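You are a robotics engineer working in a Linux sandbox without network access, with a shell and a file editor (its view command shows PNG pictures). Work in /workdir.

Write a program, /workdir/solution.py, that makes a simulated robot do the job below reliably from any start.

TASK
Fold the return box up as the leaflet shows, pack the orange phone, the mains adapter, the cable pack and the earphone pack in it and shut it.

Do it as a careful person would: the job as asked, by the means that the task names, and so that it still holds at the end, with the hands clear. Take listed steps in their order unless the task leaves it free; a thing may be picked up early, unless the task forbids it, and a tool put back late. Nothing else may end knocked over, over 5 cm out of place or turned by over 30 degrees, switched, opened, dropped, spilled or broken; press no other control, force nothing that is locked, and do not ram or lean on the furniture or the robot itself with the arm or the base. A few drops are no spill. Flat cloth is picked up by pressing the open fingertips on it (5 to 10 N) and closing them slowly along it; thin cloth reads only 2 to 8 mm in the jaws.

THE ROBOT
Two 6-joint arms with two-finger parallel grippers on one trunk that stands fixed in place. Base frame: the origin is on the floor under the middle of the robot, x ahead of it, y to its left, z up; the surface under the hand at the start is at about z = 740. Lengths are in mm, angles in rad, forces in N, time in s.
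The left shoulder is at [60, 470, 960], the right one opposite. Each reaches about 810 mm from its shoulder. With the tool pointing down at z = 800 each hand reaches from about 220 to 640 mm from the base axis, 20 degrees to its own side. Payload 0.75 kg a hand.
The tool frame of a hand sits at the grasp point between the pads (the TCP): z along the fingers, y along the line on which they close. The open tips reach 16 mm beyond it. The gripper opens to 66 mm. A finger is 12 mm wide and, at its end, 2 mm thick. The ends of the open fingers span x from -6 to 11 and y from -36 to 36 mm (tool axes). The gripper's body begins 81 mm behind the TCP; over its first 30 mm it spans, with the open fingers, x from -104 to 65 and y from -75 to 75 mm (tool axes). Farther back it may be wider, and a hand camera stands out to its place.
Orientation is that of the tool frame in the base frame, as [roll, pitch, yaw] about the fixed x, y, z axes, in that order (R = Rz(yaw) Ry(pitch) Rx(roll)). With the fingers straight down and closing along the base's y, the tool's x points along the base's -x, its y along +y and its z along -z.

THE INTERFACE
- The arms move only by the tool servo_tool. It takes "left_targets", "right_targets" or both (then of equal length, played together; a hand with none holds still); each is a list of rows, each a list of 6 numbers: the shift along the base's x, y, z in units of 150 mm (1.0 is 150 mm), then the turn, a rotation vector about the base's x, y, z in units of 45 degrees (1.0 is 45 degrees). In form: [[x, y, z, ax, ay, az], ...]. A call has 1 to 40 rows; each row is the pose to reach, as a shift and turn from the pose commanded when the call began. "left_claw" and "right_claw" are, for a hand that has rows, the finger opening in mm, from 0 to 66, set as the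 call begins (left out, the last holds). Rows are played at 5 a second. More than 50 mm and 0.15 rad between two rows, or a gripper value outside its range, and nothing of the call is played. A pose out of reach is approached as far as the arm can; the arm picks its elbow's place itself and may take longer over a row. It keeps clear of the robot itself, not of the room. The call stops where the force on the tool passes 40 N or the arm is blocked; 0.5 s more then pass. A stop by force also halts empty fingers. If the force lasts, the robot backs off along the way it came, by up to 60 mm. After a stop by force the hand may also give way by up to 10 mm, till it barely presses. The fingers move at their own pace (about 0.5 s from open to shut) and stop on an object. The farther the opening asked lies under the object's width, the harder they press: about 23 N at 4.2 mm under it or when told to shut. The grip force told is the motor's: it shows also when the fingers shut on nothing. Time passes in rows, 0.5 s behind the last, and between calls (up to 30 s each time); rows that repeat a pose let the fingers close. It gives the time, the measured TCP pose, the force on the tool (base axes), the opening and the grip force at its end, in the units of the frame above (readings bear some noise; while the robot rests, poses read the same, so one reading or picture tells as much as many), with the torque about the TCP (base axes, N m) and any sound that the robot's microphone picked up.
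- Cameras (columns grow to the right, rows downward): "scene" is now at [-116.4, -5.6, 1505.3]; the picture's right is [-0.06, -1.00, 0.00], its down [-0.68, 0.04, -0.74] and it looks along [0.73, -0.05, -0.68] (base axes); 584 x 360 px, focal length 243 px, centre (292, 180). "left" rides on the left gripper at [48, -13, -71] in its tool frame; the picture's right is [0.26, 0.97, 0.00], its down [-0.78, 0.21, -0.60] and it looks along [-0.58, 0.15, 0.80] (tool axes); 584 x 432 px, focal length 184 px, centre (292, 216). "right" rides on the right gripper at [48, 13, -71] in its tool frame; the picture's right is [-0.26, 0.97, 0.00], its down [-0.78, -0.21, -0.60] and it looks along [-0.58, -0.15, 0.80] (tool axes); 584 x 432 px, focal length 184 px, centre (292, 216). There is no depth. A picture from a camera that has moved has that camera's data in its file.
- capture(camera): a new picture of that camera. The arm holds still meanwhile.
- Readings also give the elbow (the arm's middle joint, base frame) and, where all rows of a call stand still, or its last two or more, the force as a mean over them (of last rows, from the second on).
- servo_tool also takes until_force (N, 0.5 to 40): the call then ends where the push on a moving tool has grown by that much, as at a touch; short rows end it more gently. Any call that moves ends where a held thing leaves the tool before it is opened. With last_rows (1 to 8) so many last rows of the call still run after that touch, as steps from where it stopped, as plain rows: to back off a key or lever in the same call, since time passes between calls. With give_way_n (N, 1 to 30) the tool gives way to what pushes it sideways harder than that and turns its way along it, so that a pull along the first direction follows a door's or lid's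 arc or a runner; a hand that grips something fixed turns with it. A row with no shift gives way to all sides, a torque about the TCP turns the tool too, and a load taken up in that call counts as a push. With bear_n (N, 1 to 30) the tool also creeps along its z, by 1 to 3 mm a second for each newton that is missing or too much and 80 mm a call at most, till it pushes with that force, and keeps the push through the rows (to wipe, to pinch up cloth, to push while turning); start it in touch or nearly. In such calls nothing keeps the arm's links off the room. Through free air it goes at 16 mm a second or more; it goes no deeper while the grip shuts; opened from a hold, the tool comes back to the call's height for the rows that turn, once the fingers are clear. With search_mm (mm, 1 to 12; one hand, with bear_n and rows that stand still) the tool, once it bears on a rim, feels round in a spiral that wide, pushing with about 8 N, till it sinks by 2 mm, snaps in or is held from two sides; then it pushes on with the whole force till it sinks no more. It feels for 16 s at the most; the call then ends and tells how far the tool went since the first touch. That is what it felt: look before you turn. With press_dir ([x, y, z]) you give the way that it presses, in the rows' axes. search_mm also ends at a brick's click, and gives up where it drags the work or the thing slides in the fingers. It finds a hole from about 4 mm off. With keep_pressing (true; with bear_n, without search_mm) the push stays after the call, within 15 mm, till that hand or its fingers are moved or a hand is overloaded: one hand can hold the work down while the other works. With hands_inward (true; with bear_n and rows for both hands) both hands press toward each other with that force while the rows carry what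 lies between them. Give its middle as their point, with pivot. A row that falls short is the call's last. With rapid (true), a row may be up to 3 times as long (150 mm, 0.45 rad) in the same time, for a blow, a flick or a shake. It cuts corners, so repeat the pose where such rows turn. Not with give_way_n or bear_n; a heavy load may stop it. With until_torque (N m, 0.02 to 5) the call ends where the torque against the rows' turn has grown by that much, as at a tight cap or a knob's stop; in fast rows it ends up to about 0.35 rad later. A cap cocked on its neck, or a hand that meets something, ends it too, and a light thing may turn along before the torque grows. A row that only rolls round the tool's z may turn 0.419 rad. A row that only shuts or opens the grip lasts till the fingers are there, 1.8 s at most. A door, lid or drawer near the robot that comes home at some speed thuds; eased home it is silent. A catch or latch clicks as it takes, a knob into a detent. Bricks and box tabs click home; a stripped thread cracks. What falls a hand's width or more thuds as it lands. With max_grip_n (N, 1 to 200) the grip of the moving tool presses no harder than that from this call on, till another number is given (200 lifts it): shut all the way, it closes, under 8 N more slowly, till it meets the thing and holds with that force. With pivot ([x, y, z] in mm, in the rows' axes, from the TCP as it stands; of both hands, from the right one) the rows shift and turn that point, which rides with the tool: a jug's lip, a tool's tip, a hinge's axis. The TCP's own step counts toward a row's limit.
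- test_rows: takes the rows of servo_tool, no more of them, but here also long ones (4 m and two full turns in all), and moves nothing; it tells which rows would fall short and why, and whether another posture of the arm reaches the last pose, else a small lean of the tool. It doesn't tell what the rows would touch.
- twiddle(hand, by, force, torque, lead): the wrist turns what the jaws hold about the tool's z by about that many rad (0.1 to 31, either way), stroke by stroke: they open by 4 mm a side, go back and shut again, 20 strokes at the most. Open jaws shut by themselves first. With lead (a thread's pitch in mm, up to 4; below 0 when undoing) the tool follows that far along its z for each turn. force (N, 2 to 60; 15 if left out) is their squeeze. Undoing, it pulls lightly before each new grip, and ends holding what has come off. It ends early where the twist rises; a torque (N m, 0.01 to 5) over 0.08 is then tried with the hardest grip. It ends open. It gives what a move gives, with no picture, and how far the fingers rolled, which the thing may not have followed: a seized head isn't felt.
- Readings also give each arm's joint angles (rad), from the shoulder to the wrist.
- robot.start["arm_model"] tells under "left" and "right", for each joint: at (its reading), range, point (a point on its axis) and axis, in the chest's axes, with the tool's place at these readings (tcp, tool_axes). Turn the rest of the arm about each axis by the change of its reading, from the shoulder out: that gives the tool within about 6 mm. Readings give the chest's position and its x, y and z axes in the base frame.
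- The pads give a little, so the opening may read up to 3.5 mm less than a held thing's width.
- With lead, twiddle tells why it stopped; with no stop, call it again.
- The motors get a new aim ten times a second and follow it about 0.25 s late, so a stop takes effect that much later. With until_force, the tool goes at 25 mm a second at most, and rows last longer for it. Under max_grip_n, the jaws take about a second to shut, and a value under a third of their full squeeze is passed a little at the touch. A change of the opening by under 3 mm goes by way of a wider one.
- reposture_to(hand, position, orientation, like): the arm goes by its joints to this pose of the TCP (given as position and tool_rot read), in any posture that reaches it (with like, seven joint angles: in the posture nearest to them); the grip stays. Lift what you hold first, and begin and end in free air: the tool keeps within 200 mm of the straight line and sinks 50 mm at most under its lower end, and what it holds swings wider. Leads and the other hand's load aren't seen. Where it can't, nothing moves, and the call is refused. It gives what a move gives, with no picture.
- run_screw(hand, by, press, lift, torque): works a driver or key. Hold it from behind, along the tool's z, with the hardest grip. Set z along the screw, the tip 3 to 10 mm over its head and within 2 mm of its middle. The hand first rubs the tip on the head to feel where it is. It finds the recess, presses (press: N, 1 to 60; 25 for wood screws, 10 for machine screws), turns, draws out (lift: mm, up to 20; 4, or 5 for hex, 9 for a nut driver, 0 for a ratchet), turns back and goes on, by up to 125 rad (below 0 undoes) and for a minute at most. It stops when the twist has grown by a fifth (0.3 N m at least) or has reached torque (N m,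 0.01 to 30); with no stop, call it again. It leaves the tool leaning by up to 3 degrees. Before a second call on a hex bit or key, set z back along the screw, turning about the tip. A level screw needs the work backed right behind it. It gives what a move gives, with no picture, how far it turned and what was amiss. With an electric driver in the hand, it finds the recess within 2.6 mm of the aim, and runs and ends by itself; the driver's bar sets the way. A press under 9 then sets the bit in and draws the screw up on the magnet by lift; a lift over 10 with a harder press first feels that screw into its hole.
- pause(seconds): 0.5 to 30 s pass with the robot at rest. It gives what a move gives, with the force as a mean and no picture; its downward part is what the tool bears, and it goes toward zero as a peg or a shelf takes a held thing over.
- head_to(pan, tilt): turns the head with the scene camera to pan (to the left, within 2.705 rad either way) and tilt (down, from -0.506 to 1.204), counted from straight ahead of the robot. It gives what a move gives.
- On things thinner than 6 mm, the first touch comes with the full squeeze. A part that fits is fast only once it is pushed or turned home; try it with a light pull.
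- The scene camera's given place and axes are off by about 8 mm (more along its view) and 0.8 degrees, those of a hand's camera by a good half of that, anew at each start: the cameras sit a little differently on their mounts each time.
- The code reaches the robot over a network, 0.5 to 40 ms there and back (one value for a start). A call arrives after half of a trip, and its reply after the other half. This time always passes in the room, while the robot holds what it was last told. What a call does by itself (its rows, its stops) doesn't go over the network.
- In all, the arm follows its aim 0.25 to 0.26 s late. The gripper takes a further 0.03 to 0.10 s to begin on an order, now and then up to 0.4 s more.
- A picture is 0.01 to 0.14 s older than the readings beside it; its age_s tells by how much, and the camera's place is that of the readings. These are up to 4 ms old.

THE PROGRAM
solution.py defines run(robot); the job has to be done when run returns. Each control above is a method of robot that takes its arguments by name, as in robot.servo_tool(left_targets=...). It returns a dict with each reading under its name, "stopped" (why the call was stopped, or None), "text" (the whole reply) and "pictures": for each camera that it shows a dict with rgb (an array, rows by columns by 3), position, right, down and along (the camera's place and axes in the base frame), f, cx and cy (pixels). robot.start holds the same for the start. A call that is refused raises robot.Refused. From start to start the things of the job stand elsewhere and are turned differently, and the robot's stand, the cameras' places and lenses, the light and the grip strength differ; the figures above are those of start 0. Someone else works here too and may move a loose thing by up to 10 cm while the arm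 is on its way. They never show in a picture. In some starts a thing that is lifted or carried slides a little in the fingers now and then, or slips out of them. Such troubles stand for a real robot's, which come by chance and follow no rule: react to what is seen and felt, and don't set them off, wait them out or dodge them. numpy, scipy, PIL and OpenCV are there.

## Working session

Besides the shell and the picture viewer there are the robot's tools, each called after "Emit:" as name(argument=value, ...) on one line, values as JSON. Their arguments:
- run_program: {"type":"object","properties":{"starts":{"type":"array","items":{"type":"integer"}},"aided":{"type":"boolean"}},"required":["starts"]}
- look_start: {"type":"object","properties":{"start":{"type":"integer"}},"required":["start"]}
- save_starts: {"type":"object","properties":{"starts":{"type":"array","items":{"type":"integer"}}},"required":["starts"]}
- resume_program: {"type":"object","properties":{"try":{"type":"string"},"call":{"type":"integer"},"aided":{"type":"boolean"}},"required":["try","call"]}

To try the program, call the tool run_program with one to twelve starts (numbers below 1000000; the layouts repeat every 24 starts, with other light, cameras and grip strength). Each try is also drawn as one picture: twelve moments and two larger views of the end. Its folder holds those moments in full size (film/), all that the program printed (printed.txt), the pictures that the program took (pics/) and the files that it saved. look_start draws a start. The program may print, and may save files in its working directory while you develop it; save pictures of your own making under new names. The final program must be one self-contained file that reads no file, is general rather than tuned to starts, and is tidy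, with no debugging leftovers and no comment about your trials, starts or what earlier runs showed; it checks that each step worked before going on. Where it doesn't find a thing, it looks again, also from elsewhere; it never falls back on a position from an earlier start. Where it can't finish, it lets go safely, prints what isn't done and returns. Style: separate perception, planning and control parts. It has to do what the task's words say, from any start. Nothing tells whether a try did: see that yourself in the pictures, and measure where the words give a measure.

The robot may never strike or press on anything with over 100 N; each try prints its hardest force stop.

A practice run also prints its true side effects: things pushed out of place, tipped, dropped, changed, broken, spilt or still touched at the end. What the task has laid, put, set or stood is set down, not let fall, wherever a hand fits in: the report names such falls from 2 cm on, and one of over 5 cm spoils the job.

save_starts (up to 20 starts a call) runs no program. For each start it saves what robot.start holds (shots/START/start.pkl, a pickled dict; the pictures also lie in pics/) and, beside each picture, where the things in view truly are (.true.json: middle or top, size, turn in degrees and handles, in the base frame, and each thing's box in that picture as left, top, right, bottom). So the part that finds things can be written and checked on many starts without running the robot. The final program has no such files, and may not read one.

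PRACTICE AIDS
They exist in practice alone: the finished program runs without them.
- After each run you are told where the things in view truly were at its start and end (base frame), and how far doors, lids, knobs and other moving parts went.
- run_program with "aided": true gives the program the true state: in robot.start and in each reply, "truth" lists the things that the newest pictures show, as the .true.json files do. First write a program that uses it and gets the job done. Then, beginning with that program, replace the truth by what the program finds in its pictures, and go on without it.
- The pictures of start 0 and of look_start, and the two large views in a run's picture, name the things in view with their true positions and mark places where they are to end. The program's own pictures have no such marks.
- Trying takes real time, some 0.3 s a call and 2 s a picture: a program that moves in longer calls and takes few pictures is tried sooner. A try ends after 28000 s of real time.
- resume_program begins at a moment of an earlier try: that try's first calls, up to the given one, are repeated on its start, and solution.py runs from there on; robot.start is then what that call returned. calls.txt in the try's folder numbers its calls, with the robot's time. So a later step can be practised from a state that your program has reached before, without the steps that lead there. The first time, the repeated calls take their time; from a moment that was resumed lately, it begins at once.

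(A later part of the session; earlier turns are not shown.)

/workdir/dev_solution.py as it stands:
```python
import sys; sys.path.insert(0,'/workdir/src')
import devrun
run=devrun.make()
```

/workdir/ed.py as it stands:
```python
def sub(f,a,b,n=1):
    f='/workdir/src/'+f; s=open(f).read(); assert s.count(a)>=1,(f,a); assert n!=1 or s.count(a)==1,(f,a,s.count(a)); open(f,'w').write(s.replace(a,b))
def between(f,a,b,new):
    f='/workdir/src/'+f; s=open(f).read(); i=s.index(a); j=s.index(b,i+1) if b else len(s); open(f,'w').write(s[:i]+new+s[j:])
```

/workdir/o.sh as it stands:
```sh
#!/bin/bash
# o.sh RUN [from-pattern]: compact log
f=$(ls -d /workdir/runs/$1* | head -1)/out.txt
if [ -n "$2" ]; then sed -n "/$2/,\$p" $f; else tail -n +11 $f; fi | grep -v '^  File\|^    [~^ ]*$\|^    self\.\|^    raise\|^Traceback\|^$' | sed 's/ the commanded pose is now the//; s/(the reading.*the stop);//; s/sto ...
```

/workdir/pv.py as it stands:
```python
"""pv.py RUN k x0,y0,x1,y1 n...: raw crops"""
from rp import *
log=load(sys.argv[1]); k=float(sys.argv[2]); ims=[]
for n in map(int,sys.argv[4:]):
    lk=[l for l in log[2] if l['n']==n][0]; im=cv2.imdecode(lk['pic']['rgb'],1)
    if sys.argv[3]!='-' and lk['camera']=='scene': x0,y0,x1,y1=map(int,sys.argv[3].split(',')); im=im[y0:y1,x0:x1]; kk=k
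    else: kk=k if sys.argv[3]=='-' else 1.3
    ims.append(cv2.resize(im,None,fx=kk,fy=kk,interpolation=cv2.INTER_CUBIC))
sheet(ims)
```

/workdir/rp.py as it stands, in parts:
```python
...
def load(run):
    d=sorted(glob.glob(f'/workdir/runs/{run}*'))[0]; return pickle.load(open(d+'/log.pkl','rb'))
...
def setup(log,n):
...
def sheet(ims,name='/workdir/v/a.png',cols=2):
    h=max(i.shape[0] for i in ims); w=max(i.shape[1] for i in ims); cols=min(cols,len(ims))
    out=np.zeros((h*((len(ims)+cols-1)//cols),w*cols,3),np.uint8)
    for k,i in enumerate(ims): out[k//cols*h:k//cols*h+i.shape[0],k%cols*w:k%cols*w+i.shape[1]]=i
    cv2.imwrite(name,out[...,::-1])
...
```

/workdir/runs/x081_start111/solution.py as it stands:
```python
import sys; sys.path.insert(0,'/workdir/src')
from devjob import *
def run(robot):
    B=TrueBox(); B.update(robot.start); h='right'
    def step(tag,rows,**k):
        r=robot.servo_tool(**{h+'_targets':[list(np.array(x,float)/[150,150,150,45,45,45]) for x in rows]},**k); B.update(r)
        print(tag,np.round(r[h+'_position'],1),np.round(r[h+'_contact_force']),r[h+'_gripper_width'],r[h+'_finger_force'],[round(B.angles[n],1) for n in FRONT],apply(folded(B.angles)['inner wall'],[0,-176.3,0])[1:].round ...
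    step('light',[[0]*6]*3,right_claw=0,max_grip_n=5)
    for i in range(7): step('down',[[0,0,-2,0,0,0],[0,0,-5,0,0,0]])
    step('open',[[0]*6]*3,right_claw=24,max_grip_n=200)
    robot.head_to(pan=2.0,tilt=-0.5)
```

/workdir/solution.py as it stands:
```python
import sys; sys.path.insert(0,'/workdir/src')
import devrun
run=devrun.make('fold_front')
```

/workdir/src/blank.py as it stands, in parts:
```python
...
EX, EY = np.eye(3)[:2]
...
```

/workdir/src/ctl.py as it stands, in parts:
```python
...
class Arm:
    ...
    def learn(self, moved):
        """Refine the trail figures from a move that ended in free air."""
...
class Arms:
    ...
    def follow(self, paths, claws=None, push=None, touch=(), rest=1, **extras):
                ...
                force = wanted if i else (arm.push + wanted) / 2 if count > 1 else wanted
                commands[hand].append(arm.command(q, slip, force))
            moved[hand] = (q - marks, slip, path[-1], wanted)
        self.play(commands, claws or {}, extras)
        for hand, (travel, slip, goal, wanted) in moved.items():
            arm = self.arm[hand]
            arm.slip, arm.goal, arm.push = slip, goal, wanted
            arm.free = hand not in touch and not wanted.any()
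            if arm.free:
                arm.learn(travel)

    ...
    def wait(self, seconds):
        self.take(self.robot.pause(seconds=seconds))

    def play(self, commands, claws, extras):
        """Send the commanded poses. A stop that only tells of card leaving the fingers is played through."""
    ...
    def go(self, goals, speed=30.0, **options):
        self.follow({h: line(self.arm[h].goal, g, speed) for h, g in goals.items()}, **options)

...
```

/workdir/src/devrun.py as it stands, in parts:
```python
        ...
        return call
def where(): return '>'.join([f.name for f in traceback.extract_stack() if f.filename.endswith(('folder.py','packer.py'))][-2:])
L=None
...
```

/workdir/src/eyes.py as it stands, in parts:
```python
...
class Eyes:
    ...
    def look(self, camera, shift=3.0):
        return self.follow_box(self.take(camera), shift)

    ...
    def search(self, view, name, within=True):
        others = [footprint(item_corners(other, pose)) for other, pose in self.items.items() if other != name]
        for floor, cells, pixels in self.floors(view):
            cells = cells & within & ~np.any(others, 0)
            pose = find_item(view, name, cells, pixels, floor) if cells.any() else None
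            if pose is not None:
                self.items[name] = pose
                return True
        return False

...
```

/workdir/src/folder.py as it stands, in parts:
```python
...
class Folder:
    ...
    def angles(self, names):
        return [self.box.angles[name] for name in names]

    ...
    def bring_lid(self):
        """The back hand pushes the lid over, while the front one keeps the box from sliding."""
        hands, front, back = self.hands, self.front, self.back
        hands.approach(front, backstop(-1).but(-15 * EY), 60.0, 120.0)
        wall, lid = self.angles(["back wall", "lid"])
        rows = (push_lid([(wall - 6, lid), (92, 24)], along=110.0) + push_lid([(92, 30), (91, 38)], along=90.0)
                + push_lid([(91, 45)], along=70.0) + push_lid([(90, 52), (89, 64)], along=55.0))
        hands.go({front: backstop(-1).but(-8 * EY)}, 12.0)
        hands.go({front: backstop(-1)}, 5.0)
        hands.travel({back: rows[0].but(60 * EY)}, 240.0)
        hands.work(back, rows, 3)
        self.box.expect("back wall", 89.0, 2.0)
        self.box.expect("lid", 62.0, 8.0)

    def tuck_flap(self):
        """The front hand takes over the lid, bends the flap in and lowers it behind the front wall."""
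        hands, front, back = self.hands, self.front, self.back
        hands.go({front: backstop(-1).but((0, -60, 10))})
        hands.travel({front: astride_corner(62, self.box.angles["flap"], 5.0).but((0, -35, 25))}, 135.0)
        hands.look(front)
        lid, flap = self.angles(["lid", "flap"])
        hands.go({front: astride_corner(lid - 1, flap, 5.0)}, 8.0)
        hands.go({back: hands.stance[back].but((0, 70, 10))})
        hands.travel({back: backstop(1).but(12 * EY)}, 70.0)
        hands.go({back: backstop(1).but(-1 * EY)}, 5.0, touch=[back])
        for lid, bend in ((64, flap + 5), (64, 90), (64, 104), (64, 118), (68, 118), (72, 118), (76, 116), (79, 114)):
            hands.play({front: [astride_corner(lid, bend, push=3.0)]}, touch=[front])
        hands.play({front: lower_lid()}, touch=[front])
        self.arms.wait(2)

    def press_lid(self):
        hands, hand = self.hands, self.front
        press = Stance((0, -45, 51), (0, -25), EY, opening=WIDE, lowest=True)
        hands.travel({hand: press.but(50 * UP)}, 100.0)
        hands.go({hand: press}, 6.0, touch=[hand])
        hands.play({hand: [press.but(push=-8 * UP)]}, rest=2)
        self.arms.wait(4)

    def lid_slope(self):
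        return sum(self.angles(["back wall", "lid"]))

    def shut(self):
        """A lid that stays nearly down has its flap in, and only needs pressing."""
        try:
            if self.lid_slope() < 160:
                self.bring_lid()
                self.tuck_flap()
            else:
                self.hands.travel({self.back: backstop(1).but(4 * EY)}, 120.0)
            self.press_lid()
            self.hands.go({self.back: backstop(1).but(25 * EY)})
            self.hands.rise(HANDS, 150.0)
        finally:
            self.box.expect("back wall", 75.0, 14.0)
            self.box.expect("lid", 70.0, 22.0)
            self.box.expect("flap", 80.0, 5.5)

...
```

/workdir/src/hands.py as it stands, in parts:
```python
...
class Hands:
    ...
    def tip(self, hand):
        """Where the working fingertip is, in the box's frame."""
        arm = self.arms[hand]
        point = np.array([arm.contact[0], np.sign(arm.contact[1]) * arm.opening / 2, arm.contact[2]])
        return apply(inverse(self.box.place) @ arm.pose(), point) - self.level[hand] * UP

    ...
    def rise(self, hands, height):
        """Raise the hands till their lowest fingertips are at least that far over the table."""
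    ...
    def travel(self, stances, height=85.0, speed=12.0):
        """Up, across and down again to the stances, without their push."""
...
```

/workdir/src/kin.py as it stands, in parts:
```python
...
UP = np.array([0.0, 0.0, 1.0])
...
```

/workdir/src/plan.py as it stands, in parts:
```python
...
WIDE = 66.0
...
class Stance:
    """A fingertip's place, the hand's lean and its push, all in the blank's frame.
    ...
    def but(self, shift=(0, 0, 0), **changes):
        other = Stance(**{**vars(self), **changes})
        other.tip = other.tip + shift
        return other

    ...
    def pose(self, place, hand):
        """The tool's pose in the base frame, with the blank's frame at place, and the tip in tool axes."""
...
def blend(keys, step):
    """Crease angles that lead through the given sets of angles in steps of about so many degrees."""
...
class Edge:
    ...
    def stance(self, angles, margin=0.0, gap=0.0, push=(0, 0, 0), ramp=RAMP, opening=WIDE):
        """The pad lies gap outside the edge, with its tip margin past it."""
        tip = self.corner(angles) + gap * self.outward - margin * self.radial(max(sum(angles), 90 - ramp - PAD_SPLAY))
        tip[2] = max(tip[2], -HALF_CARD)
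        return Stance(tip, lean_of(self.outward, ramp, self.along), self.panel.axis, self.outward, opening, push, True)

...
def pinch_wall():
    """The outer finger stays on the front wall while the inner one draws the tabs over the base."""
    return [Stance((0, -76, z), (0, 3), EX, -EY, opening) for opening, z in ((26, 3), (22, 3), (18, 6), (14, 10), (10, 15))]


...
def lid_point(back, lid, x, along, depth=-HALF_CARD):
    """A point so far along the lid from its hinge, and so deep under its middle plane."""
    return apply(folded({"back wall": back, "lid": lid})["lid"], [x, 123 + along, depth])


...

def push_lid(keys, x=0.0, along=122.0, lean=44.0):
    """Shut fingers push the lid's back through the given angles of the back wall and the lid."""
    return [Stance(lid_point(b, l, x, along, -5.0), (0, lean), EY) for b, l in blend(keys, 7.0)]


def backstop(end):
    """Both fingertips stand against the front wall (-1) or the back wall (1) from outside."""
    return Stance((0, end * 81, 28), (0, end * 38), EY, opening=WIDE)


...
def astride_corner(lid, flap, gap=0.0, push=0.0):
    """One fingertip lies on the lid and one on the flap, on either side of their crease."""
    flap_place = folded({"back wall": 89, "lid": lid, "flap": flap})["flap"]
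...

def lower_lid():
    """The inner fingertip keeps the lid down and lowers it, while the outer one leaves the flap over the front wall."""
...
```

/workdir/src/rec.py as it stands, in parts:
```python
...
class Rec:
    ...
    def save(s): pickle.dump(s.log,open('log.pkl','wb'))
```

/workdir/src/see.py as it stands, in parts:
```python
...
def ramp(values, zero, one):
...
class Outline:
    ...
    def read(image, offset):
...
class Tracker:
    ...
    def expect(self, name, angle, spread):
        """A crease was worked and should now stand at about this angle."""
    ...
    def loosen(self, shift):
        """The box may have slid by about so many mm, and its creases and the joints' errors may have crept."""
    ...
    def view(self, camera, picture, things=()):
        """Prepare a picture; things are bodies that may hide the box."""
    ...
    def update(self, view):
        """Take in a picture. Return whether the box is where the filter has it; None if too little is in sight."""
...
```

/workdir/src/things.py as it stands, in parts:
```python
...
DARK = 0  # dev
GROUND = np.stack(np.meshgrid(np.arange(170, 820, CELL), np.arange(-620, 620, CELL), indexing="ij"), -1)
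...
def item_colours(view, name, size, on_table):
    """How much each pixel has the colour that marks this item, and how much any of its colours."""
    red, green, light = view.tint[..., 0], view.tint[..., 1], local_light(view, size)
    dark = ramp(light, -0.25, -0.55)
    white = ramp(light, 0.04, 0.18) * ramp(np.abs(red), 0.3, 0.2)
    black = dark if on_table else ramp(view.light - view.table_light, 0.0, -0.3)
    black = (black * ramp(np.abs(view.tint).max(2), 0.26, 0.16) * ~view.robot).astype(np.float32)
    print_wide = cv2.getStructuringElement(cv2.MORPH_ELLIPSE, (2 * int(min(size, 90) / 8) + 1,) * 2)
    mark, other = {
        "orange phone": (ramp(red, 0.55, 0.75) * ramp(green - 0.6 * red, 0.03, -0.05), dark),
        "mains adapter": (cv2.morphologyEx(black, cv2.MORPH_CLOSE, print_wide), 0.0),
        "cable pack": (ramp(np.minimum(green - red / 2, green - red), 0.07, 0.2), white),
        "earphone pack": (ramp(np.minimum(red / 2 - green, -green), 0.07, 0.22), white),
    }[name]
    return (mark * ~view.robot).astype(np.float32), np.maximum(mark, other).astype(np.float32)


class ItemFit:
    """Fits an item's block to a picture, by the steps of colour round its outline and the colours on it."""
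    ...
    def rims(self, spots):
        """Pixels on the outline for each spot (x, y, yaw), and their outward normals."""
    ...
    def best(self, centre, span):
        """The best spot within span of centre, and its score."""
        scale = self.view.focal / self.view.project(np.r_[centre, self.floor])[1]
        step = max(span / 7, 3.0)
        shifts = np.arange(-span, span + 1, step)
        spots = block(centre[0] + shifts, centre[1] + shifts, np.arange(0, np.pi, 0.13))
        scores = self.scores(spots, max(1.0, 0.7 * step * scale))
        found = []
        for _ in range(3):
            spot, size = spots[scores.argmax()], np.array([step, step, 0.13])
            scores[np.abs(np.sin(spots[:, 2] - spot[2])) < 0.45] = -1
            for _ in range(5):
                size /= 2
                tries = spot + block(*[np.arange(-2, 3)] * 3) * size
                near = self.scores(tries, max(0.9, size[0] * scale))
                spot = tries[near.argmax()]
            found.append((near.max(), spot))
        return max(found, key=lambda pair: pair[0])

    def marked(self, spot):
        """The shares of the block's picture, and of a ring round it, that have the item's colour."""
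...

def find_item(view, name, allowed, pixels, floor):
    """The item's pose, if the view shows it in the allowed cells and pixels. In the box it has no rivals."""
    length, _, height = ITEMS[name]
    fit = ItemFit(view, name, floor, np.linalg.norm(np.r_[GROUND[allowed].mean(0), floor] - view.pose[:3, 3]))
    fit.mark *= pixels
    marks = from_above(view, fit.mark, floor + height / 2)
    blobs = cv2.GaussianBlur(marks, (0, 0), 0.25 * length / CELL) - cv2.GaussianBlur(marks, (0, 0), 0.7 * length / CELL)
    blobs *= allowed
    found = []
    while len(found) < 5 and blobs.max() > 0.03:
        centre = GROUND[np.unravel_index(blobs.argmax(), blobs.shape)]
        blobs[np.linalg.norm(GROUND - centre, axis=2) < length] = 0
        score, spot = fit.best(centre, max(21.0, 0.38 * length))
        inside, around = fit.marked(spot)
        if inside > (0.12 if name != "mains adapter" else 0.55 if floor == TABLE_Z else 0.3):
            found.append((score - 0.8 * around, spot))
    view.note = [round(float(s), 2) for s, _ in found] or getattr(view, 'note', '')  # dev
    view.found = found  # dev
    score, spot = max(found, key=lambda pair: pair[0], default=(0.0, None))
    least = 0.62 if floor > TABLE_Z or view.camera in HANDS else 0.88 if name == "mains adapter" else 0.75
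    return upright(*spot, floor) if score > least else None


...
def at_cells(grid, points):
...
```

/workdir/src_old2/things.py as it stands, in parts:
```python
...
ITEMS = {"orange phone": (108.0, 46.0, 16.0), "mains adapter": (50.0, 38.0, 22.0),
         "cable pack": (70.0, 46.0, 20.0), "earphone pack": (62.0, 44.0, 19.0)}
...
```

View /workdir/v/a.png

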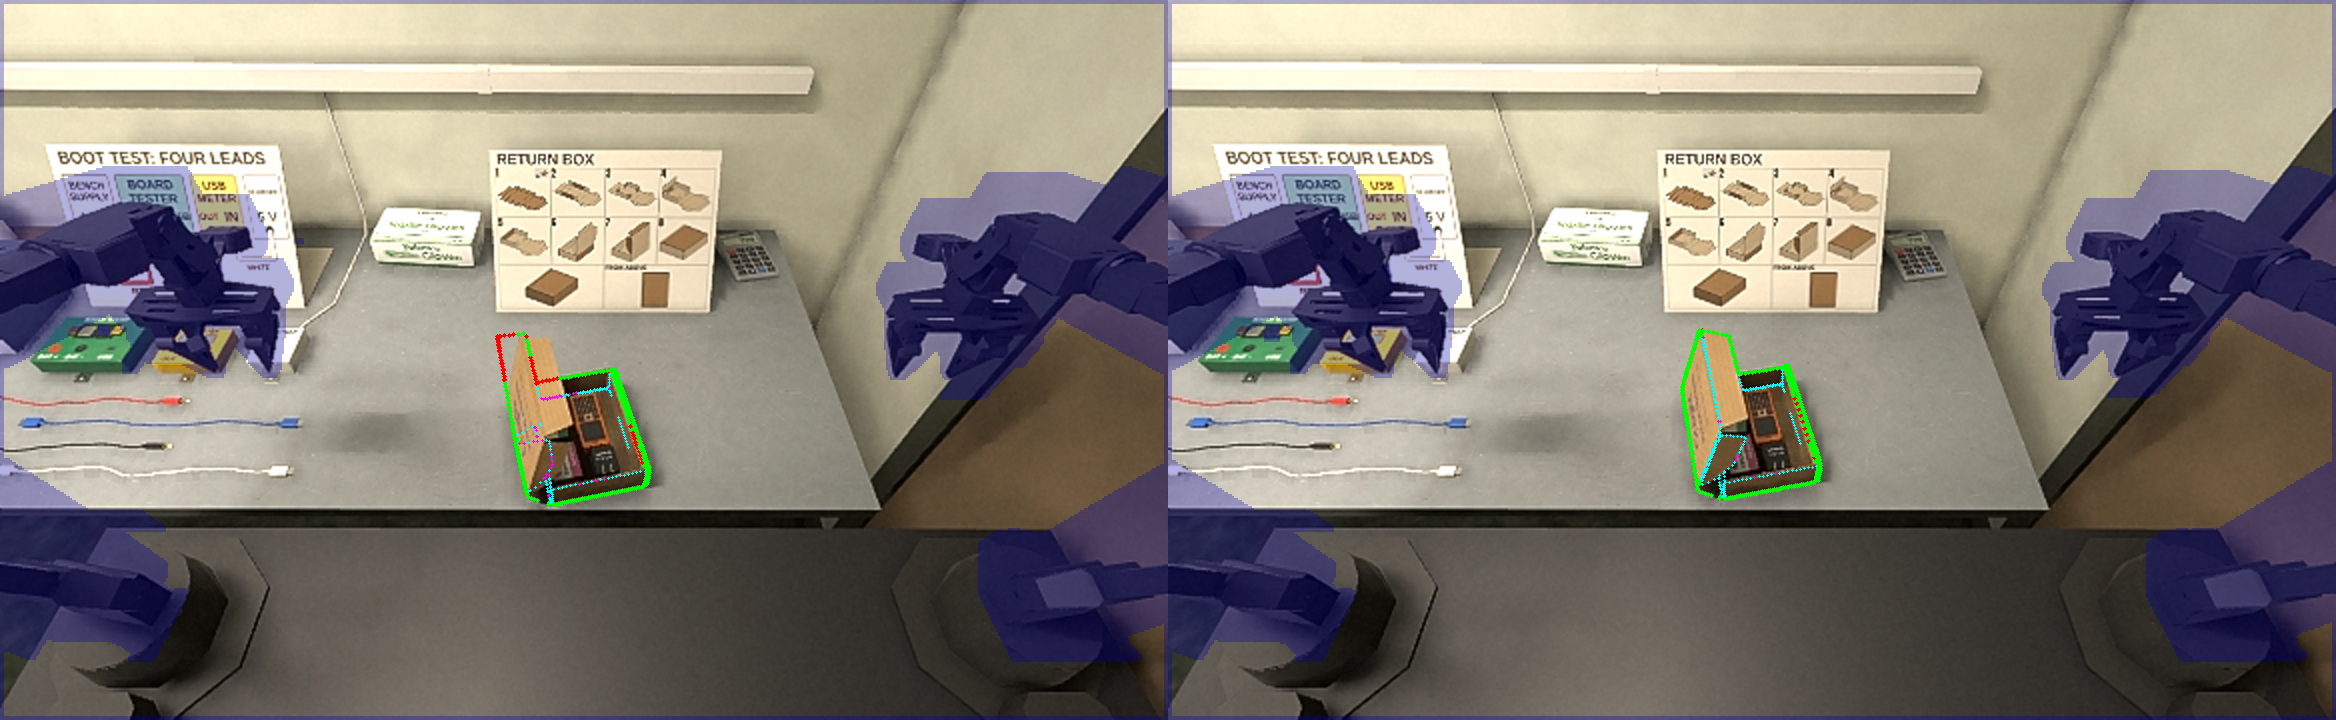

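```bash
cd /workdir && python - <<'E'
from ed import *
between('folder.py','''        rows = (push_lid([(wall - 6, lid), (92, 24)]''','''        hands.go({front: backstop(-1).but(-8 * EY)}''','''        rows = tip_lid(wall, lid)
''')
between('folder.py','''    def tuck_flap(self):''','''    def lid_slope(self):''','''    def tuck_flap(self):
        """The front hand takes over the lid, bends the flap in and lowers it behind the front wall."""
        hands, front, back = self.hands, self.front, self.back
        hands.go({front: backstop(-1).but((0, -60, 10))})
        hands.travel({front: astride_corner(62, self.box.angles["flap"], 5.0).but((0, -35, 25))}, 135.0)
        hands.look(front)
        lid, flap = self.angles(["lid", "flap"])
        over = astride_corner(lid - 1, flap, 5.0)
        hands.rise([front], over.tip[2] + 22)
        hands.go({front: over.but(22 * UP)}, 15.0)
        hands.go({front: over}, 8.0, touch=[front])
        hands.go({back: hands.stance[back].but((0, 70, 10))})
        hands.travel({back: backstop(1).but(12 * EY)}, 70.0)
        hands.go({back: backstop(1).but(-1 * EY)}, 5.0, touch=[back])
        self.box.expect("lid", lid - 3, 4.0)
        self.box.expect("flap", flap + 2, 4.0)
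        hands.look(front, 4.0)
        for lid, bend in ((64, flap + 5), (64, 90), (64, 104), (64, 117), (68, 117), (72, 117), (76, 116), (79, 114)):
            hands.play({front: [astride_corner(lid, bend, push=3.0)]}, touch=[front])
        hands.play({front: lower_lid()}, touch=[front])
        self.arms.wait(6)

    def press_lid(self):
        hands, hand = self.hands, self.front
        press = Stance((0, -45, 51), (0, -25), EY, opening=WIDE, lowest=True)
        hands.travel({self.back: backstop(1).but(4 * EY)}, 120.0)
        hands.travel({hand: press.but(60 * UP)}, 120.0)
        hands.go({hand: press}, 6.0, touch=[hand])
        hands.play({hand: [press.but(push=-8 * UP)]}, rest=2)
        self.arms.wait(4)

''')
sub('folder.py','''                self.hands.travel({self.back: backstop(1).but(4 * EY)}, 120.0)
            self.press_lid()
''','''                self.press_lid()
''')
sub('plan.py','''def backstop(end):''','''def tip_lid(wall, lid):
    """Raise the back wall and tip the lid over. A lid that is bent already would land its wings on the ears if pushed high up."""
    if lid > 30:
        keys = ((wall - 6, lid, 8.0), (92, lid, 8.0), (91, lid + 6, 30.0), (90, 62, 55.0), (89, 67, 55.0))
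    else:
        keys = ((wall - 6, lid, 110.0), (92, 24, 110.0), (92, 30, 90.0), (91, 38, 90.0), (91, 45, 70.0), (90, 52, 55.0), (89, 67, 55.0))
    return [push_lid([(b, l)], along)[0] for b, l, along in blend(np.array(keys) * [1, 1, 0.4], 8.0) * np.array([1, 1, 2.5])]


def backstop(end):''')
sub('plan.py','def push_lid(keys, x=0.0, along=122.0, lean=44.0):','def push_lid(keys, along=122.0):')
sub('plan.py','Stance(lid_point(b, l, x, along, -5.0), (0, lean), EY)','Stance(lid_point(b, l, 0, along, -5.0), (0, 44), EY)')
sub('plan.py','(14, 10), (10, 15))','(14, 10), (10, 15), (10, 20))')
sub('ctl.py','''            if arm.free:
                arm.learn(travel)''','''            if arm.free and np.linalg.norm(arm.force) < 26:
                arm.learn(travel)''')
E
python - <<'E'
import sys; sys.path.insert(0,'/workdir/src')
from plan import *
np.set_printoptions(precision=0,suppress=True)
print([s.tip[1:].round().tolist() for s in tip_lid(42,6)]); print([s.tip[1:].round().tolist() for s in tip_lid(51,52)])
E
python ti4.py mai 2>&1 | tail -30; cat ti4.py ti5.py
```

```text
[[199.0, 99.0], [186.0, 113.0], [172.0, 125.0], [156.0, 136.0], [139.0, 145.0], [121.0, 151.0], [103.0, 155.0], [84.0, 157.0], [65.0, 157.0], [47.0, 155.0], [29.0, 150.0], [28.0, 139.0], [29.0, 128.0], [25.0, 125.0], [20.0, 122.0], [23.0, 111.0], [26.0, 101.0], [30.0, 94.0], [34.0, 87.0], [31.0, 83.0], [29.0, 80.0], [27.0, 76.0]]
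[[113.0, 43.0], [106.0, 48.0], [100.0, 52.0], [92.0, 55.0], [85.0, 57.0], [77.0, 58.0], [69.0, 58.0], [60.0, 64.0], [50.0, 69.0], [39.0, 74.0], [28.0, 79.0], [27.0, 76.0]]
Traceback (most recent call last):
  File "/workdir/ti4.py", line 24, in <module>
    for tag,e,v,its,names,within in cases():
                                    ~~~~~^^
  File "/workdir/ti4.py", line 12, in cases
    log=load(d[5:]); seen=set()
  File "/workdir/rp.py", line 8, in load
    d=sorted(glob.glob(f'/workdir/runs/{run}*'))[0]; return pickle.load(open(d+'/log.pkl','rb'))
                                                                        ~~~~^^^^^^^^^^^^^^^^^^^
FileNotFoundError: [Errno 2] No such file or directory: '/workdir/runs/081_start111/log.pkl'
"""item scores: true vs false, over shots and logged looks"""
from rp import *
from layout import *
import things as T, json
def cases():
    for d in sorted(glob.glob('shots/*')):
        st=pickle.load(open(d+'/start.pkl','rb')); e=Eyes(R(st),ctl.Arms(R(st))); v=e.box.view('scene',st['pictures']['scene'])
        if not e.box.find_blank(v): print('no blank',d); continue
        e.scene=v; e.read_table(); tj=json.load(open(d+'/pics/000_scene.true.json')); tj=tj if isinstance(tj,list) else tj.get('things',tj)
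        yield d[6:],e,v,truth({'truth':tj}) if isinstance(tj,list) else tj,list(ITEMS),True
    for d in sorted(glob.glob('runs/07[4-9]*')+glob.glob('runs/08*')):
        log=load(d[5:]); seen=set()
        for lk in log[2]:
            its=lk['true'].items; key=tuple(tuple(np.round(np.array(its[k]['centre'][:2])/8)) for k in ITEMS if k in its)+(round(lk['true'].angles['back wall']/20),)
            if lk['camera']=='scene' and lk['n']>20 and key not in seen or lk['where'].endswith('pick'):
                e,v,lk=setup(log,lk['n']); e.box.loosen(3); e.box.update(v)
                if lk['camera']=='scene':
                    seen.add(key); e.scene=v; e.read_table(); table=e.table; e.items={}
                    yield f"{d[5:8]}_{d.split('start')[1]}@{lk['n']}",e,v,its,list(ITEMS),True
                elif seen:
                    e.table=table; tool=e.arms[lk['camera']].pose(); name=min(e.items,key=lambda k:np.linalg.norm(e.items[k][:2,3]-tool[:2,3])); c=e.items[name][:2,3]; e.items={}
                    yield f"{d[5:8]}_{d.split('start')[1]}@{lk['n']}",e,v,its,[name],np.linalg.norm(GROUND-c,axis=2)<150
only=sys.argv[1].split(','); res={}; VAR=eval(sys.argv[2]) if len(sys.argv)>2 else [T.DARK]
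for tag,e,v,its,names,within in cases():
    for name in names:
      if name[:3] not in only or name not in its: continue
      t=its[name]; floor,cells,pixels=e.floors(v)[int(t['centre'][2]-ITEMS[name][2]/2>742)]
      px=v.project(item_corners(name,upright(*t['centre'][:2],0,floor)))[0]
      if not (cells&within).any() or sample(v.robot.astype('f4'),px).mean()>.2 or e.box.angles['lid']>30: continue
      for T.DARK in VAR:
        T.find_item(v,name,cells&within,pixels,floor)
        good=[s for s,p in v.found if np.linalg.norm(p[:2]-t['centre'][:2])<36]; bad=[s for s,p in v.found if np.linalg.norm(p[:2]-t['centre'][:2])>=36]
        res.setdefault((name[:3],'scene' if v.camera=='scene' else 'hand',floor,T.DARK),[]).append((max(good,default=0),max(bad,default=0),tag))
for k,r in sorted(res.items()):
    print(*k,len(r),'true',*[f'{g:.2f}({t})' for g,b,t in sorted(r)[:6]],'| false',*[f'{b:.2f}/{g:.2f}({t})' for g,b,t in sorted(r,key=lambda x:-x[1])[:3]])
import sys
src=open('ti4.py').read(); exec(src[:src.index('def cases')])
def case(tag):
    if '@' not in tag:
        d='shots/'+tag; st=pickle.load(open(d+'/start.pkl','rb')); e=Eyes(R(st),ctl.Arms(R(st))); v=e.box.view('scene',st['pictures']['scene']); e.box.find_blank(v)
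        tj=json.load(open(d+'/pics/000_scene.true.json')); tj=tj if isinstance(tj,list) else tj.get('things',tj); its=truth({'truth':tj})
    else:
        r,n=tag.split('@'); e,v,lk=setup(load(r.replace('_','_start')),int(n)); e.box.loosen(3); e.box.update(v); its=lk['true'].items
    e.scene=v; e.read_table(); e.items={}; return e,v,its
ims=[]
for a in sys.argv[1:]:
    tag,nm=a.split(':'); e,v,its=case(tag); name=[k for k in ITEMS if k[:3]==nm][0]; t=its[name]; floor,cells,pixels=e.floors(v)[0]
    T.find_item(v,name,cells,pixels,floor); fit=ItemFit(v,name,floor,np.linalg.norm(np.r_[GROUND[cells].mean(0),floor]-v.pose[:3,3]))
    s,spot=fit.best(np.array(t['centre'][:2]),21.); print(a,t['centre'],'best',round(s,2),spot,np.round(fit.marked(spot),2),[(round(s,2),p[:2].round()) for s,p in v.found])
    c=v.project(np.array(t['centre'],float))[0].astype(int); x,y=np.clip(c[0]-30,0,524),np.clip(c[1]-30,0,300)
    im=np.clip(v.rgb*1.3,0,255).astype('u1')[y:y+60,x:x+60]; m=np.dstack([fit.mark*255,pixels*90,fit.body*120]).astype('u1')[y:y+60,x:x+60]
    ims.append(cv2.resize(np.vstack([im,m]),None,fx=4,fy=4,interpolation=0))
sheet(ims,cols=7)
```

```bash
cd /workdir && rm -f from.txt; cp dev_solution.py solution.py; mv runs/081_start111 runs/x081_start111; ./o.sh 080_start105 | sed -n 1,14p; ./o.sh 080_start117 | sed -n 1,24p; python pv.py 080_start105 1 0,0,584,432 42 >/dev/null; cp v/a.png v/b.png; python pv.py 080_start117 1 0,0,584,432 42 53 >/dev/null; python -c "
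from PIL import Image
a,b=Image.open('v/a.png'),Image.open('v/b.png'); c=Image.new('RGB',(a.width+b.width,max(a.height,b.height))); c.paste(b,(0,0)); c.paste(a,(b.width,0)); c.save('v/a.png'); print(c.size)"
```

```text
  27s 229/0.99 e5,4,-0.0 
edge 256 home 392.0 lid 410.0
== get_ready call 27 clock 43 [463 -105 2.0] 
- make room for the blank @27
  29l 77/0.99 e4,5,-0.1 pick
    item orang l [497, 301, 748] t0 e5,4,-0 [1.24]
  31l 50/0.96 e4,5,-0.1 pick
    item orang l [497, 301, 748] t0 e4,4,0 [1.13]
  42s 229/0.99 e5,4,0.0 
- make room for the blank @42
  44l 0/0.00 none e5,4,0.0 pick
    item mains l [315, 342, 751] t0 e4,1,3 [0.73]
  46l 0/0.00 none e5,4,0.0 pick
    item mains l NOT FOUND [0.4]
  27s 228/0.98 e-0,-3,-0.4 
edge 216 home 398.0 lid 398.0
== get_ready call 27 clock 42 [417 4 179.0] 
- make room for the blank @27
  29l 158/0.92 e-1,-4,-0.5 pick
    item orang l [276, 238, 748] t0 e0,-3,-0 [1.29]
  31l 152/0.90 e-1,-4,-0.5 pick
    item orang l [276, 238, 748] t0 e0,-17,-0 [0.82]
  42s 228/0.98 e-0,-4,-0.4 
- make room for the blank @42
  44l 102/0.98 e-1,-4,-0.4 pick
    item mains l [376, 264, 751] t0 e1,-4,0 [1.05]
  46l 77/0.97 e-1,-4,-0.4 pick
    item mains l NOT FOUND [0.56]
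    item mains l NOT FOUND [0.61, 0.08, 0.16]
  !! make room for the blank: the mains adapter is not where it was
  53s 228/0.98 e-0,-4,-0.4 
- make room for the blank @53
  55l 101/0.99 e-1,-4,-0.4 pick
    item mains l [376, 264, 751] t0 e1,-4,0 [1.04]
  57l 80/0.96 e-1,-4,-0.4 pick
    item mains l NOT FOUND [0.58]
    item mains l [376, 264, 751] t0 e1,-4,-1 [0.63, 0.05, 0.12]
  68s 228/0.97 e-0,-4,-0.4 
(1752, 360)
```

View /workdir/v/a.png

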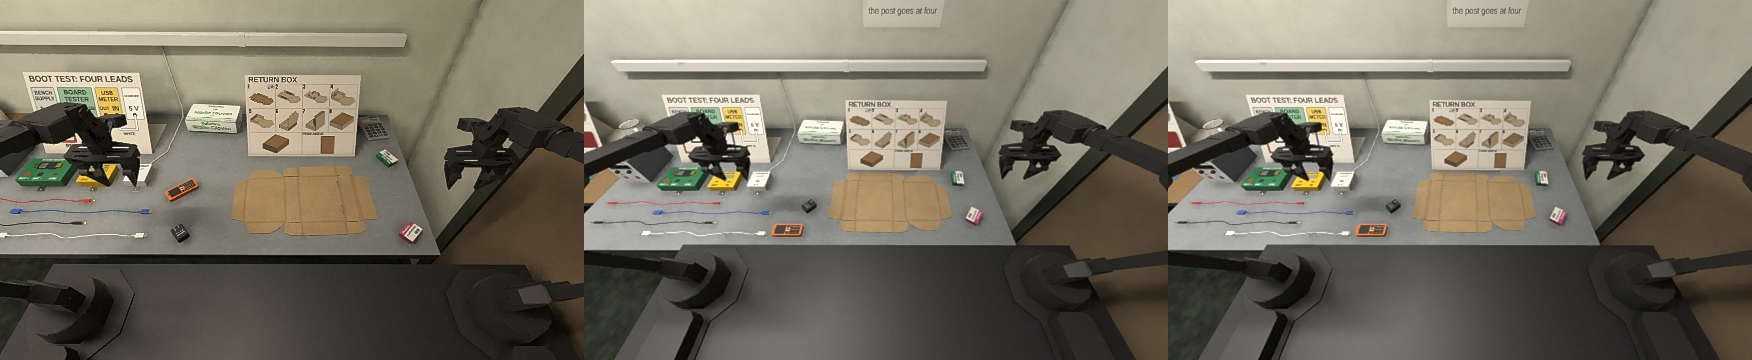

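```bash
cd /workdir && cat > ti6.py <<'E'
"""ti6.py TAG@n:item ... hand views with the mark map, true and best outlines"""
import sys
src=open('ti4.py').read(); exec(src[:src.index('def cases')])
ims=[]
for a in sys.argv[1:]:
    tag,nm=a.split(':'); r,n=tag.split('@'); e,v,lk=setup(load(r.replace('_','_start')),int(n)); e.box.loosen(.5); e.box.update(v); its=lk['true'].items
    name=[k for k in ITEMS if k[:3]==nm][0]; t=its[name]; floor=TABLE_Z+3*(t['centre'][2]-ITEMS[name][2]/2>742)
    fit=ItemFit(v,name,floor,np.linalg.norm(np.array(t['centre'])-v.pose[:3,3])); c=e.items[name][:2,3] if name in e.items else np.array(t['centre'][:2])
    s,spot=fit.best(c,21.); print(a,t['centre'],'prior',c,'best',round(s,2),spot,np.round(fit.marked(spot),2))
    im=np.clip((v.rgb/255.)**.6*300,0,255).astype('u1'); m=np.dstack([fit.mark*255,v.robot*90,fit.body*120]).astype('u1')
    px,nr=fit.rims(spot[None])
    for p in px.reshape(-1,2): cv2.circle(im,tuple(p.round().astype(int)),1,(0,255,0),-1); cv2.circle(m,tuple(p.round().astype(int)),1,(0,255,0),-1)
    ims.append(np.vstack([im[40:400,90:500],m[40:400,90:500]]))
sheet(ims,cols=5)
E
python ti6.py 080_105@46:mai 080_117@46:mai 080_117@57:mai 080_117@31:ora
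```

```text
080_105@46:mai [313.0, 267.0, 751.0] prior [319.5  343.19] best 0.22 [311.34 318.72   1.6 ] [0.34 0.28]
080_117@46:mai [376.0, 264.0, 751.0] prior [376.78 260.38] best 0.68 [376.97 259.72   2.35] [0.98 0.22]
080_117@57:mai [376.0, 264.0, 751.0] prior [376.97 259.91] best 0.66 [376.78 259.62   2.34] [0.97 0.19]
080_117@31:ora [276.0, 238.0, 748.0] prior [276.38 234.75] best 1.15 [276.1  234.28   1.56] [0.33 0.  ]
```

View /workdir/v/a.png

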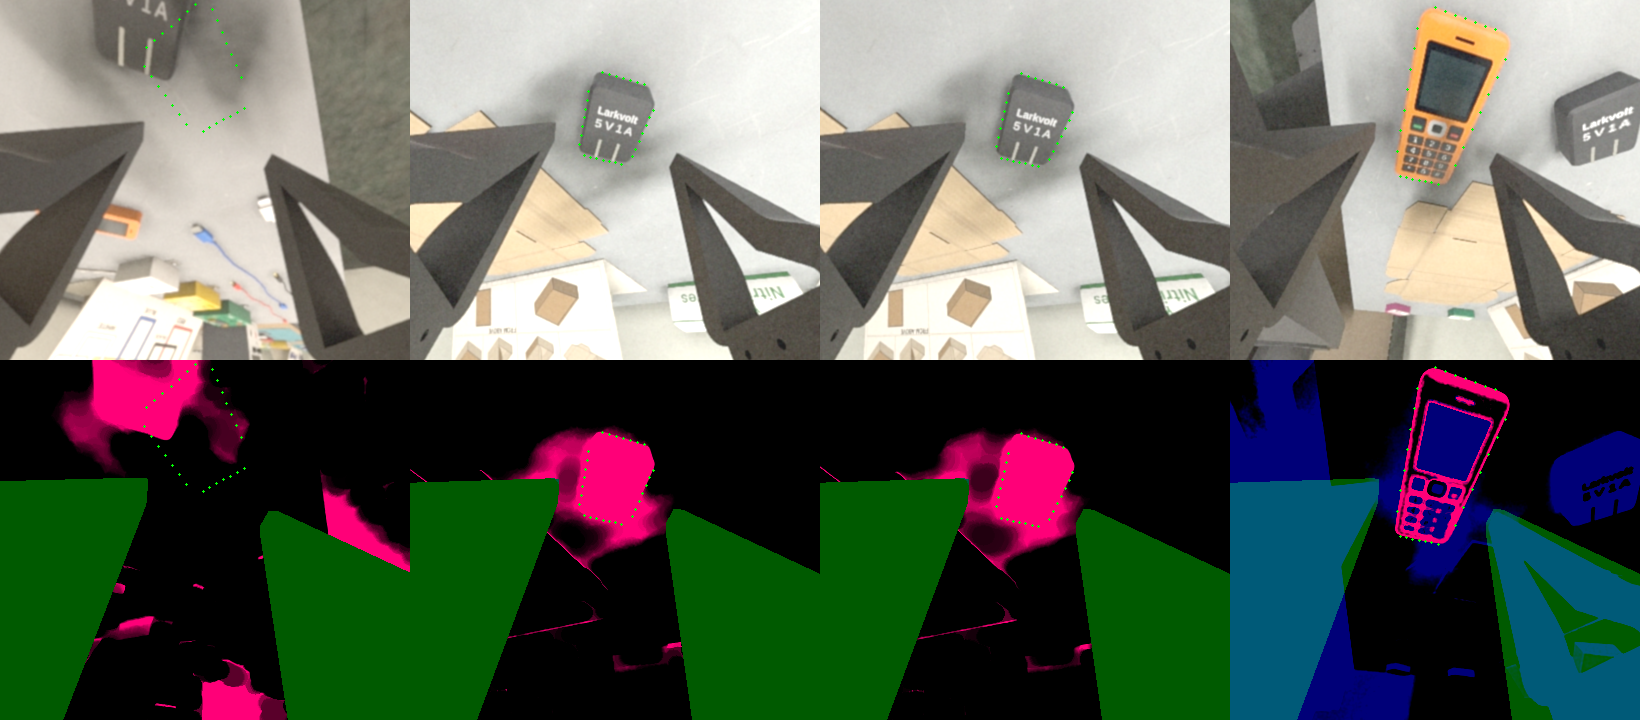

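```bash
cd /workdir && python - <<'E'
from ed import *
sub('things.py','''    dark = ramp(light, -0.25, -0.55)
''','''    dark = ramp(light + DARK * (view.camera in HANDS), -0.25, -0.55)
''')
sub('things.py','def find_item(view, name, allowed, pixels, floor):','def find_item(view, name, allowed, pixels, floor, former=None):')
between('things.py','''    found = []
    while len(found) < 5 and blobs''','''        inside, around = fit.marked(spot)''','''    searches, found = [], []
    while len(searches) < 5 and blobs.max() > 0.03:
        centre = GROUND[np.unravel_index(blobs.argmax(), blobs.shape)]
        blobs[np.linalg.norm(GROUND - centre, axis=2) < length] = 0
        searches.append((centre, max(21.0, 0.38 * length)))
    if former is not None and at_cells(allowed, former[:3, 3]):
        searches.append((former[:2, 3], 12.0))
    for centre, span in searches:
        score, spot = fit.best(centre, span)
''')
sub('eyes.py','find_item(view, name, cells, pixels, floor) if','find_item(view, name, cells, pixels, floor, self.items.get(name)) if')
E
sed -i "s/glob.glob('runs\/07\[4-9\]\*')+glob.glob('runs\/08\*')/[x for x in glob.glob('runs\/07[4-9]*')+glob.glob('runs\/0[89]*') if os.path.exists(x+'\/log.pkl')]/; s/    for d in sorted(glob.glob('shots\/\*')):/    for d in sorted(glob.glob('shots\/*'))*(not os.environ.get('HAND')):/; s/^import things as T, json/import things as T, json, os/; s/      if name\[:3\] not in only or name not in its: continue/      if name[:3] not in only or name not in its or os.environ.get('HAND') and v.camera=='scene': continue/" ti4.py; HAND=1 python ti4.py mai,ora "[0,0.2,0.35,0.5]" 2>&1 | tail -30; ./o.sh 080_start105 | sed -n 13,22p
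```

```text
mai hand 740.0 0 36 true 0.49(080_105@46) 0.56(080_117@46) 0.59(080_117@57) 0.65(080_105@758) 0.69(080_112@650) 0.70(080_112@633) | false 0.54/0.93(078_115@720) 0.48/0.91(080_105@756) 0.45/0.65(080_105@758)
mai hand 740.0 0.2 36 true 0.00(074_9@44) 0.00(078_105@45) 0.00(078_105@53) 0.00(078_105@61) 0.00(078_105@70) 0.00(080_105@44) | false 0.50/0.80(080_105@756) 0.47/0.67(080_105@758) 0.00/0.00(074_9@44)
mai hand 740.0 0.35 36 true 0.00(074_9@44) 0.00(074_9@46) 0.00(075_14@646) 0.00(075_9@44) 0.00(076_14@653) 0.00(078_105@45) | false 0.49/0.00(080_105@756) 0.00/0.00(074_9@44) 0.00/0.00(074_9@46)
mai hand 740.0 0.5 36 true 0.00(074_9@44) 0.00(074_9@46) 0.00(075_14@646) 0.00(075_9@44) 0.00(075_9@46) 0.00(076_14@653) | false 0.48/0.00(080_105@756) 0.00/0.00(074_9@44) 0.00/0.00(074_9@46)
ora hand 740.0 0 30 true 0.75(080_105@741) 0.95(080_105@739) 1.00(080_112@618) 1.08(080_111@31) 1.10(076_14@636) 1.10(077_14@636) | false 0.00/1.24(074_9@29) 0.00/1.18(074_9@31) 0.00/1.11(075_14@629)
ora hand 740.0 0.2 30 true 0.78(080_105@741) 1.03(080_112@618) 1.07(080_105@739) 1.10(080_111@31) 1.12(080_112@29) 1.12(080_112@616) | false 0.00/1.39(074_9@29) 0.00/1.31(074_9@31) 0.00/1.20(075_14@629)
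ora hand 740.0 0.35 30 true 0.83(080_105@741) 1.05(080_112@618) 1.10(080_105@739) 1.12(080_111@31) 1.13(080_112@29) 1.13(078_112@29) | false 0.00/1.41(074_9@29) 0.00/1.36(074_9@31) 0.00/1.22(075_14@629)
ora hand 740.0 0.5 30 true 0.89(080_105@741) 1.06(080_112@618) 1.10(080_105@739) 1.14(080_112@29) 1.15(078_112@29) 1.15(080_111@31) | false 0.00/1.41(074_9@29) 0.00/1.39(074_9@31) 0.00/1.24(075_14@629)
  46l 0/0.00 none e5,4,0.0 pick
    item mains l NOT FOUND [0.4]
    item mains l NOT FOUND [0.49]
  !! make room for the blank: the mains adapter is not where it was
  53s 229/0.99 e5,4,0.0 
- make room for the blank @53
  55l 25/0.96 e5,5,0.1 pick
    item mains l [313, 254, 751] t0 e4,1,-0 [0.74]
  57l 16/1.00 e5,5,0.1 pick
    item mains l [313, 254, 751] t0 e4,0,3 [0.74]
```

```bash
cd /workdir && python - <<'E'
from ed import *
sub('things.py','''    dark = ramp(light + DARK * (view.camera in HANDS), -0.25, -0.55)
''','''    dark = ramp(light, -0.25, -0.55)
''')
sub('things.py','''            found.append((score - 0.8 * around, spot))''','''            stayed = former is not None and np.linalg.norm(spot[:2] - former[:2, 3]) < 9
            found.append((score - 0.8 * around + 0.18 * stayed, spot))''')
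E
./o.sh 080_start105 "== raise_back" | head -40;  ./o.sh 080_start112 "== raise_back" | grep -A30 "pack the mains" | head -30
```

```text
== raise_back call 677 clock 1013 [375 -8 359.6] FW90 WT81 IW98? BW43 lid7 flap63 NS89? NFE90? NBE98? nw101 FS89? FFE90? FBE99? fw101
- slide the box @677
  680r 77/0.83 e6,2,0.4 grip_wall
  687s 309/0.97 e8,3,0.4 fw101?:107 
- pack the earphone pack @687
  689r 0/0.00 none e9,3,0.2 pick
    item earph r [321, -376, 749] t0 e9,3,0 [1.27]
  691r 0/0.00 none e9,3,0.2 pick
    item earph r [321, -376, 749] t0 e10,3,-0 [1.24]
  697r 26/1.00 e7,2,0.2 regauge
    held earph guess [397, 49, 816] t1 e4,2,1 z814 slid 0.0
  705s 308/0.96 e8,3,0.3 NS89:93 fw101?:111 
- pack the cable pack @705
  707r 0/0.00 none e8,3,0.3 pick
    item cable r [650, -376, 750] t0 e9,4,0 [1.19]
  709r 0/0.00 none e8,3,0.3 pick
    item cable r [650, -376, 750] t0 e9,4,-0 [1.06]
  720s 308/0.97 e7,3,0.2 
- pack the cable pack @720
  722r 0/0.00 none e8,3,0.3 pick
    item cable r [605, -301, 750] t0 e8,4,0 [1.24]
  724r 0/0.00 none e8,3,0.3 pick
    item cable r [605, -301, 750] t0 e8,4,0 [1.14]
  729r 60/0.88 e6,2,0.2 BW41:40 lid6:9~3 flap63?:68~3 regauge
    held cable guess [415, -28, 817] t1 e4,3,1 z814 slid 0.0
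  737s 311/0.97 e7,2,0.2 
- pack the orange phone @737
  739l 0/0.00 none e8,2,0.4 pick
    item orang l [490, 382, 748] t0 e2,2,1 [0.95]
  741l 0/0.00 none e8,2,0.4 pick
    item orang l [490, 382, 748] t0 e2,2,1 [0.75]
  746l 24/1.00 e5,3,0.3 regauge
    held orang guess [358, -33, 809] t0 e4,2,1 z811 slid 0.0
  754s 308/0.97 e9,4,0.4 FBE94?:98~3 
- pack the mains adapter @754
  756l 238/0.84 e9,1,0.4 pick
    item mains l [301, 364, 751] t0 e4,3,1 [0.9]
  758l 253/0.86 e9,1,0.5 pick
    item mains l [301, 364, 751] t0 e4,3,3 [0.65]
  763l 138/0.90 e6,3,0.6 regauge
- pack the mains adapter @631
  633l 0/0.00 none e-2,2,1.4 pick
    item mains l [717, 221, 751] t0 e-10,9,0 [0.71]
  635l 0/0.00 none e-2,2,1.4 pick
    item mains l [717, 221, 751] t0 e-8,10,1 [0.78]
  646s 304/0.96 e-2,1,1.6 NBE89:88~3 
- pack the mains adapter @646
  648l 0/0.00 none e-2,1,1.5 pick
    item mains l [632, 251, 751] t0 e-6,8,2 [0.89]
  650l 0/0.00 none e-2,1,1.5 pick
    item mains l [632, 251, 751] t0 e-7,8,3 [0.7]
  655l 142/0.93 e-2,3,1.1 regauge
    held mains guess [369, 50, 816] t2 e-3,7,2 z813 slid -7.0
  663s 302/0.97 e-2,0,1.4 flap68?:71 
- slide the box @663
  666l 76/0.82 e-4,3,1.2 grip_wall
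  673s 368/0.89 e-2,5,0.6 
== pack call 673 clock 1034 [380 -5 179.6] FW89 WT83 IW96? BW40 lid6 flap68 NS89? NFE90? NBE89? nw101 FS89? FFE90? FBE90? fw99
- shut the box @673
  676l 196/0.87 e-3,2,0.9 bring_lid
  693l 63/1.00 e-4,5,0.8 BW90:92 lid55:53 tuck_flap
  720s 350/0.86 e-2,3,0.8 BW88:83 lid92?:95 flap87:79 
  723l 218/0.89 e-3,2,1.1 inspect_lid
  726s 351/0.87 e-3,4,0.9 FBE89:81 
== shut call 726 clock 1126 [378 3 180.3] FW89 WT84 IW96 BW88 lid92? flap87 NS90? NFE90? NBE89 nw100? FS90? FFE90? FBE89 fw99?
END [378 3 180.3] FW89 WT84 IW96 BW88 lid92? flap87 NS90? NFE90? NBE89 nw100? FS90? FFE90? FBE89 fw99?
END ora[ 29. -18.  10.] mai[-59. -21.  12.] cab[38. 42. 12.] ear[-45.  41.  10.]
```

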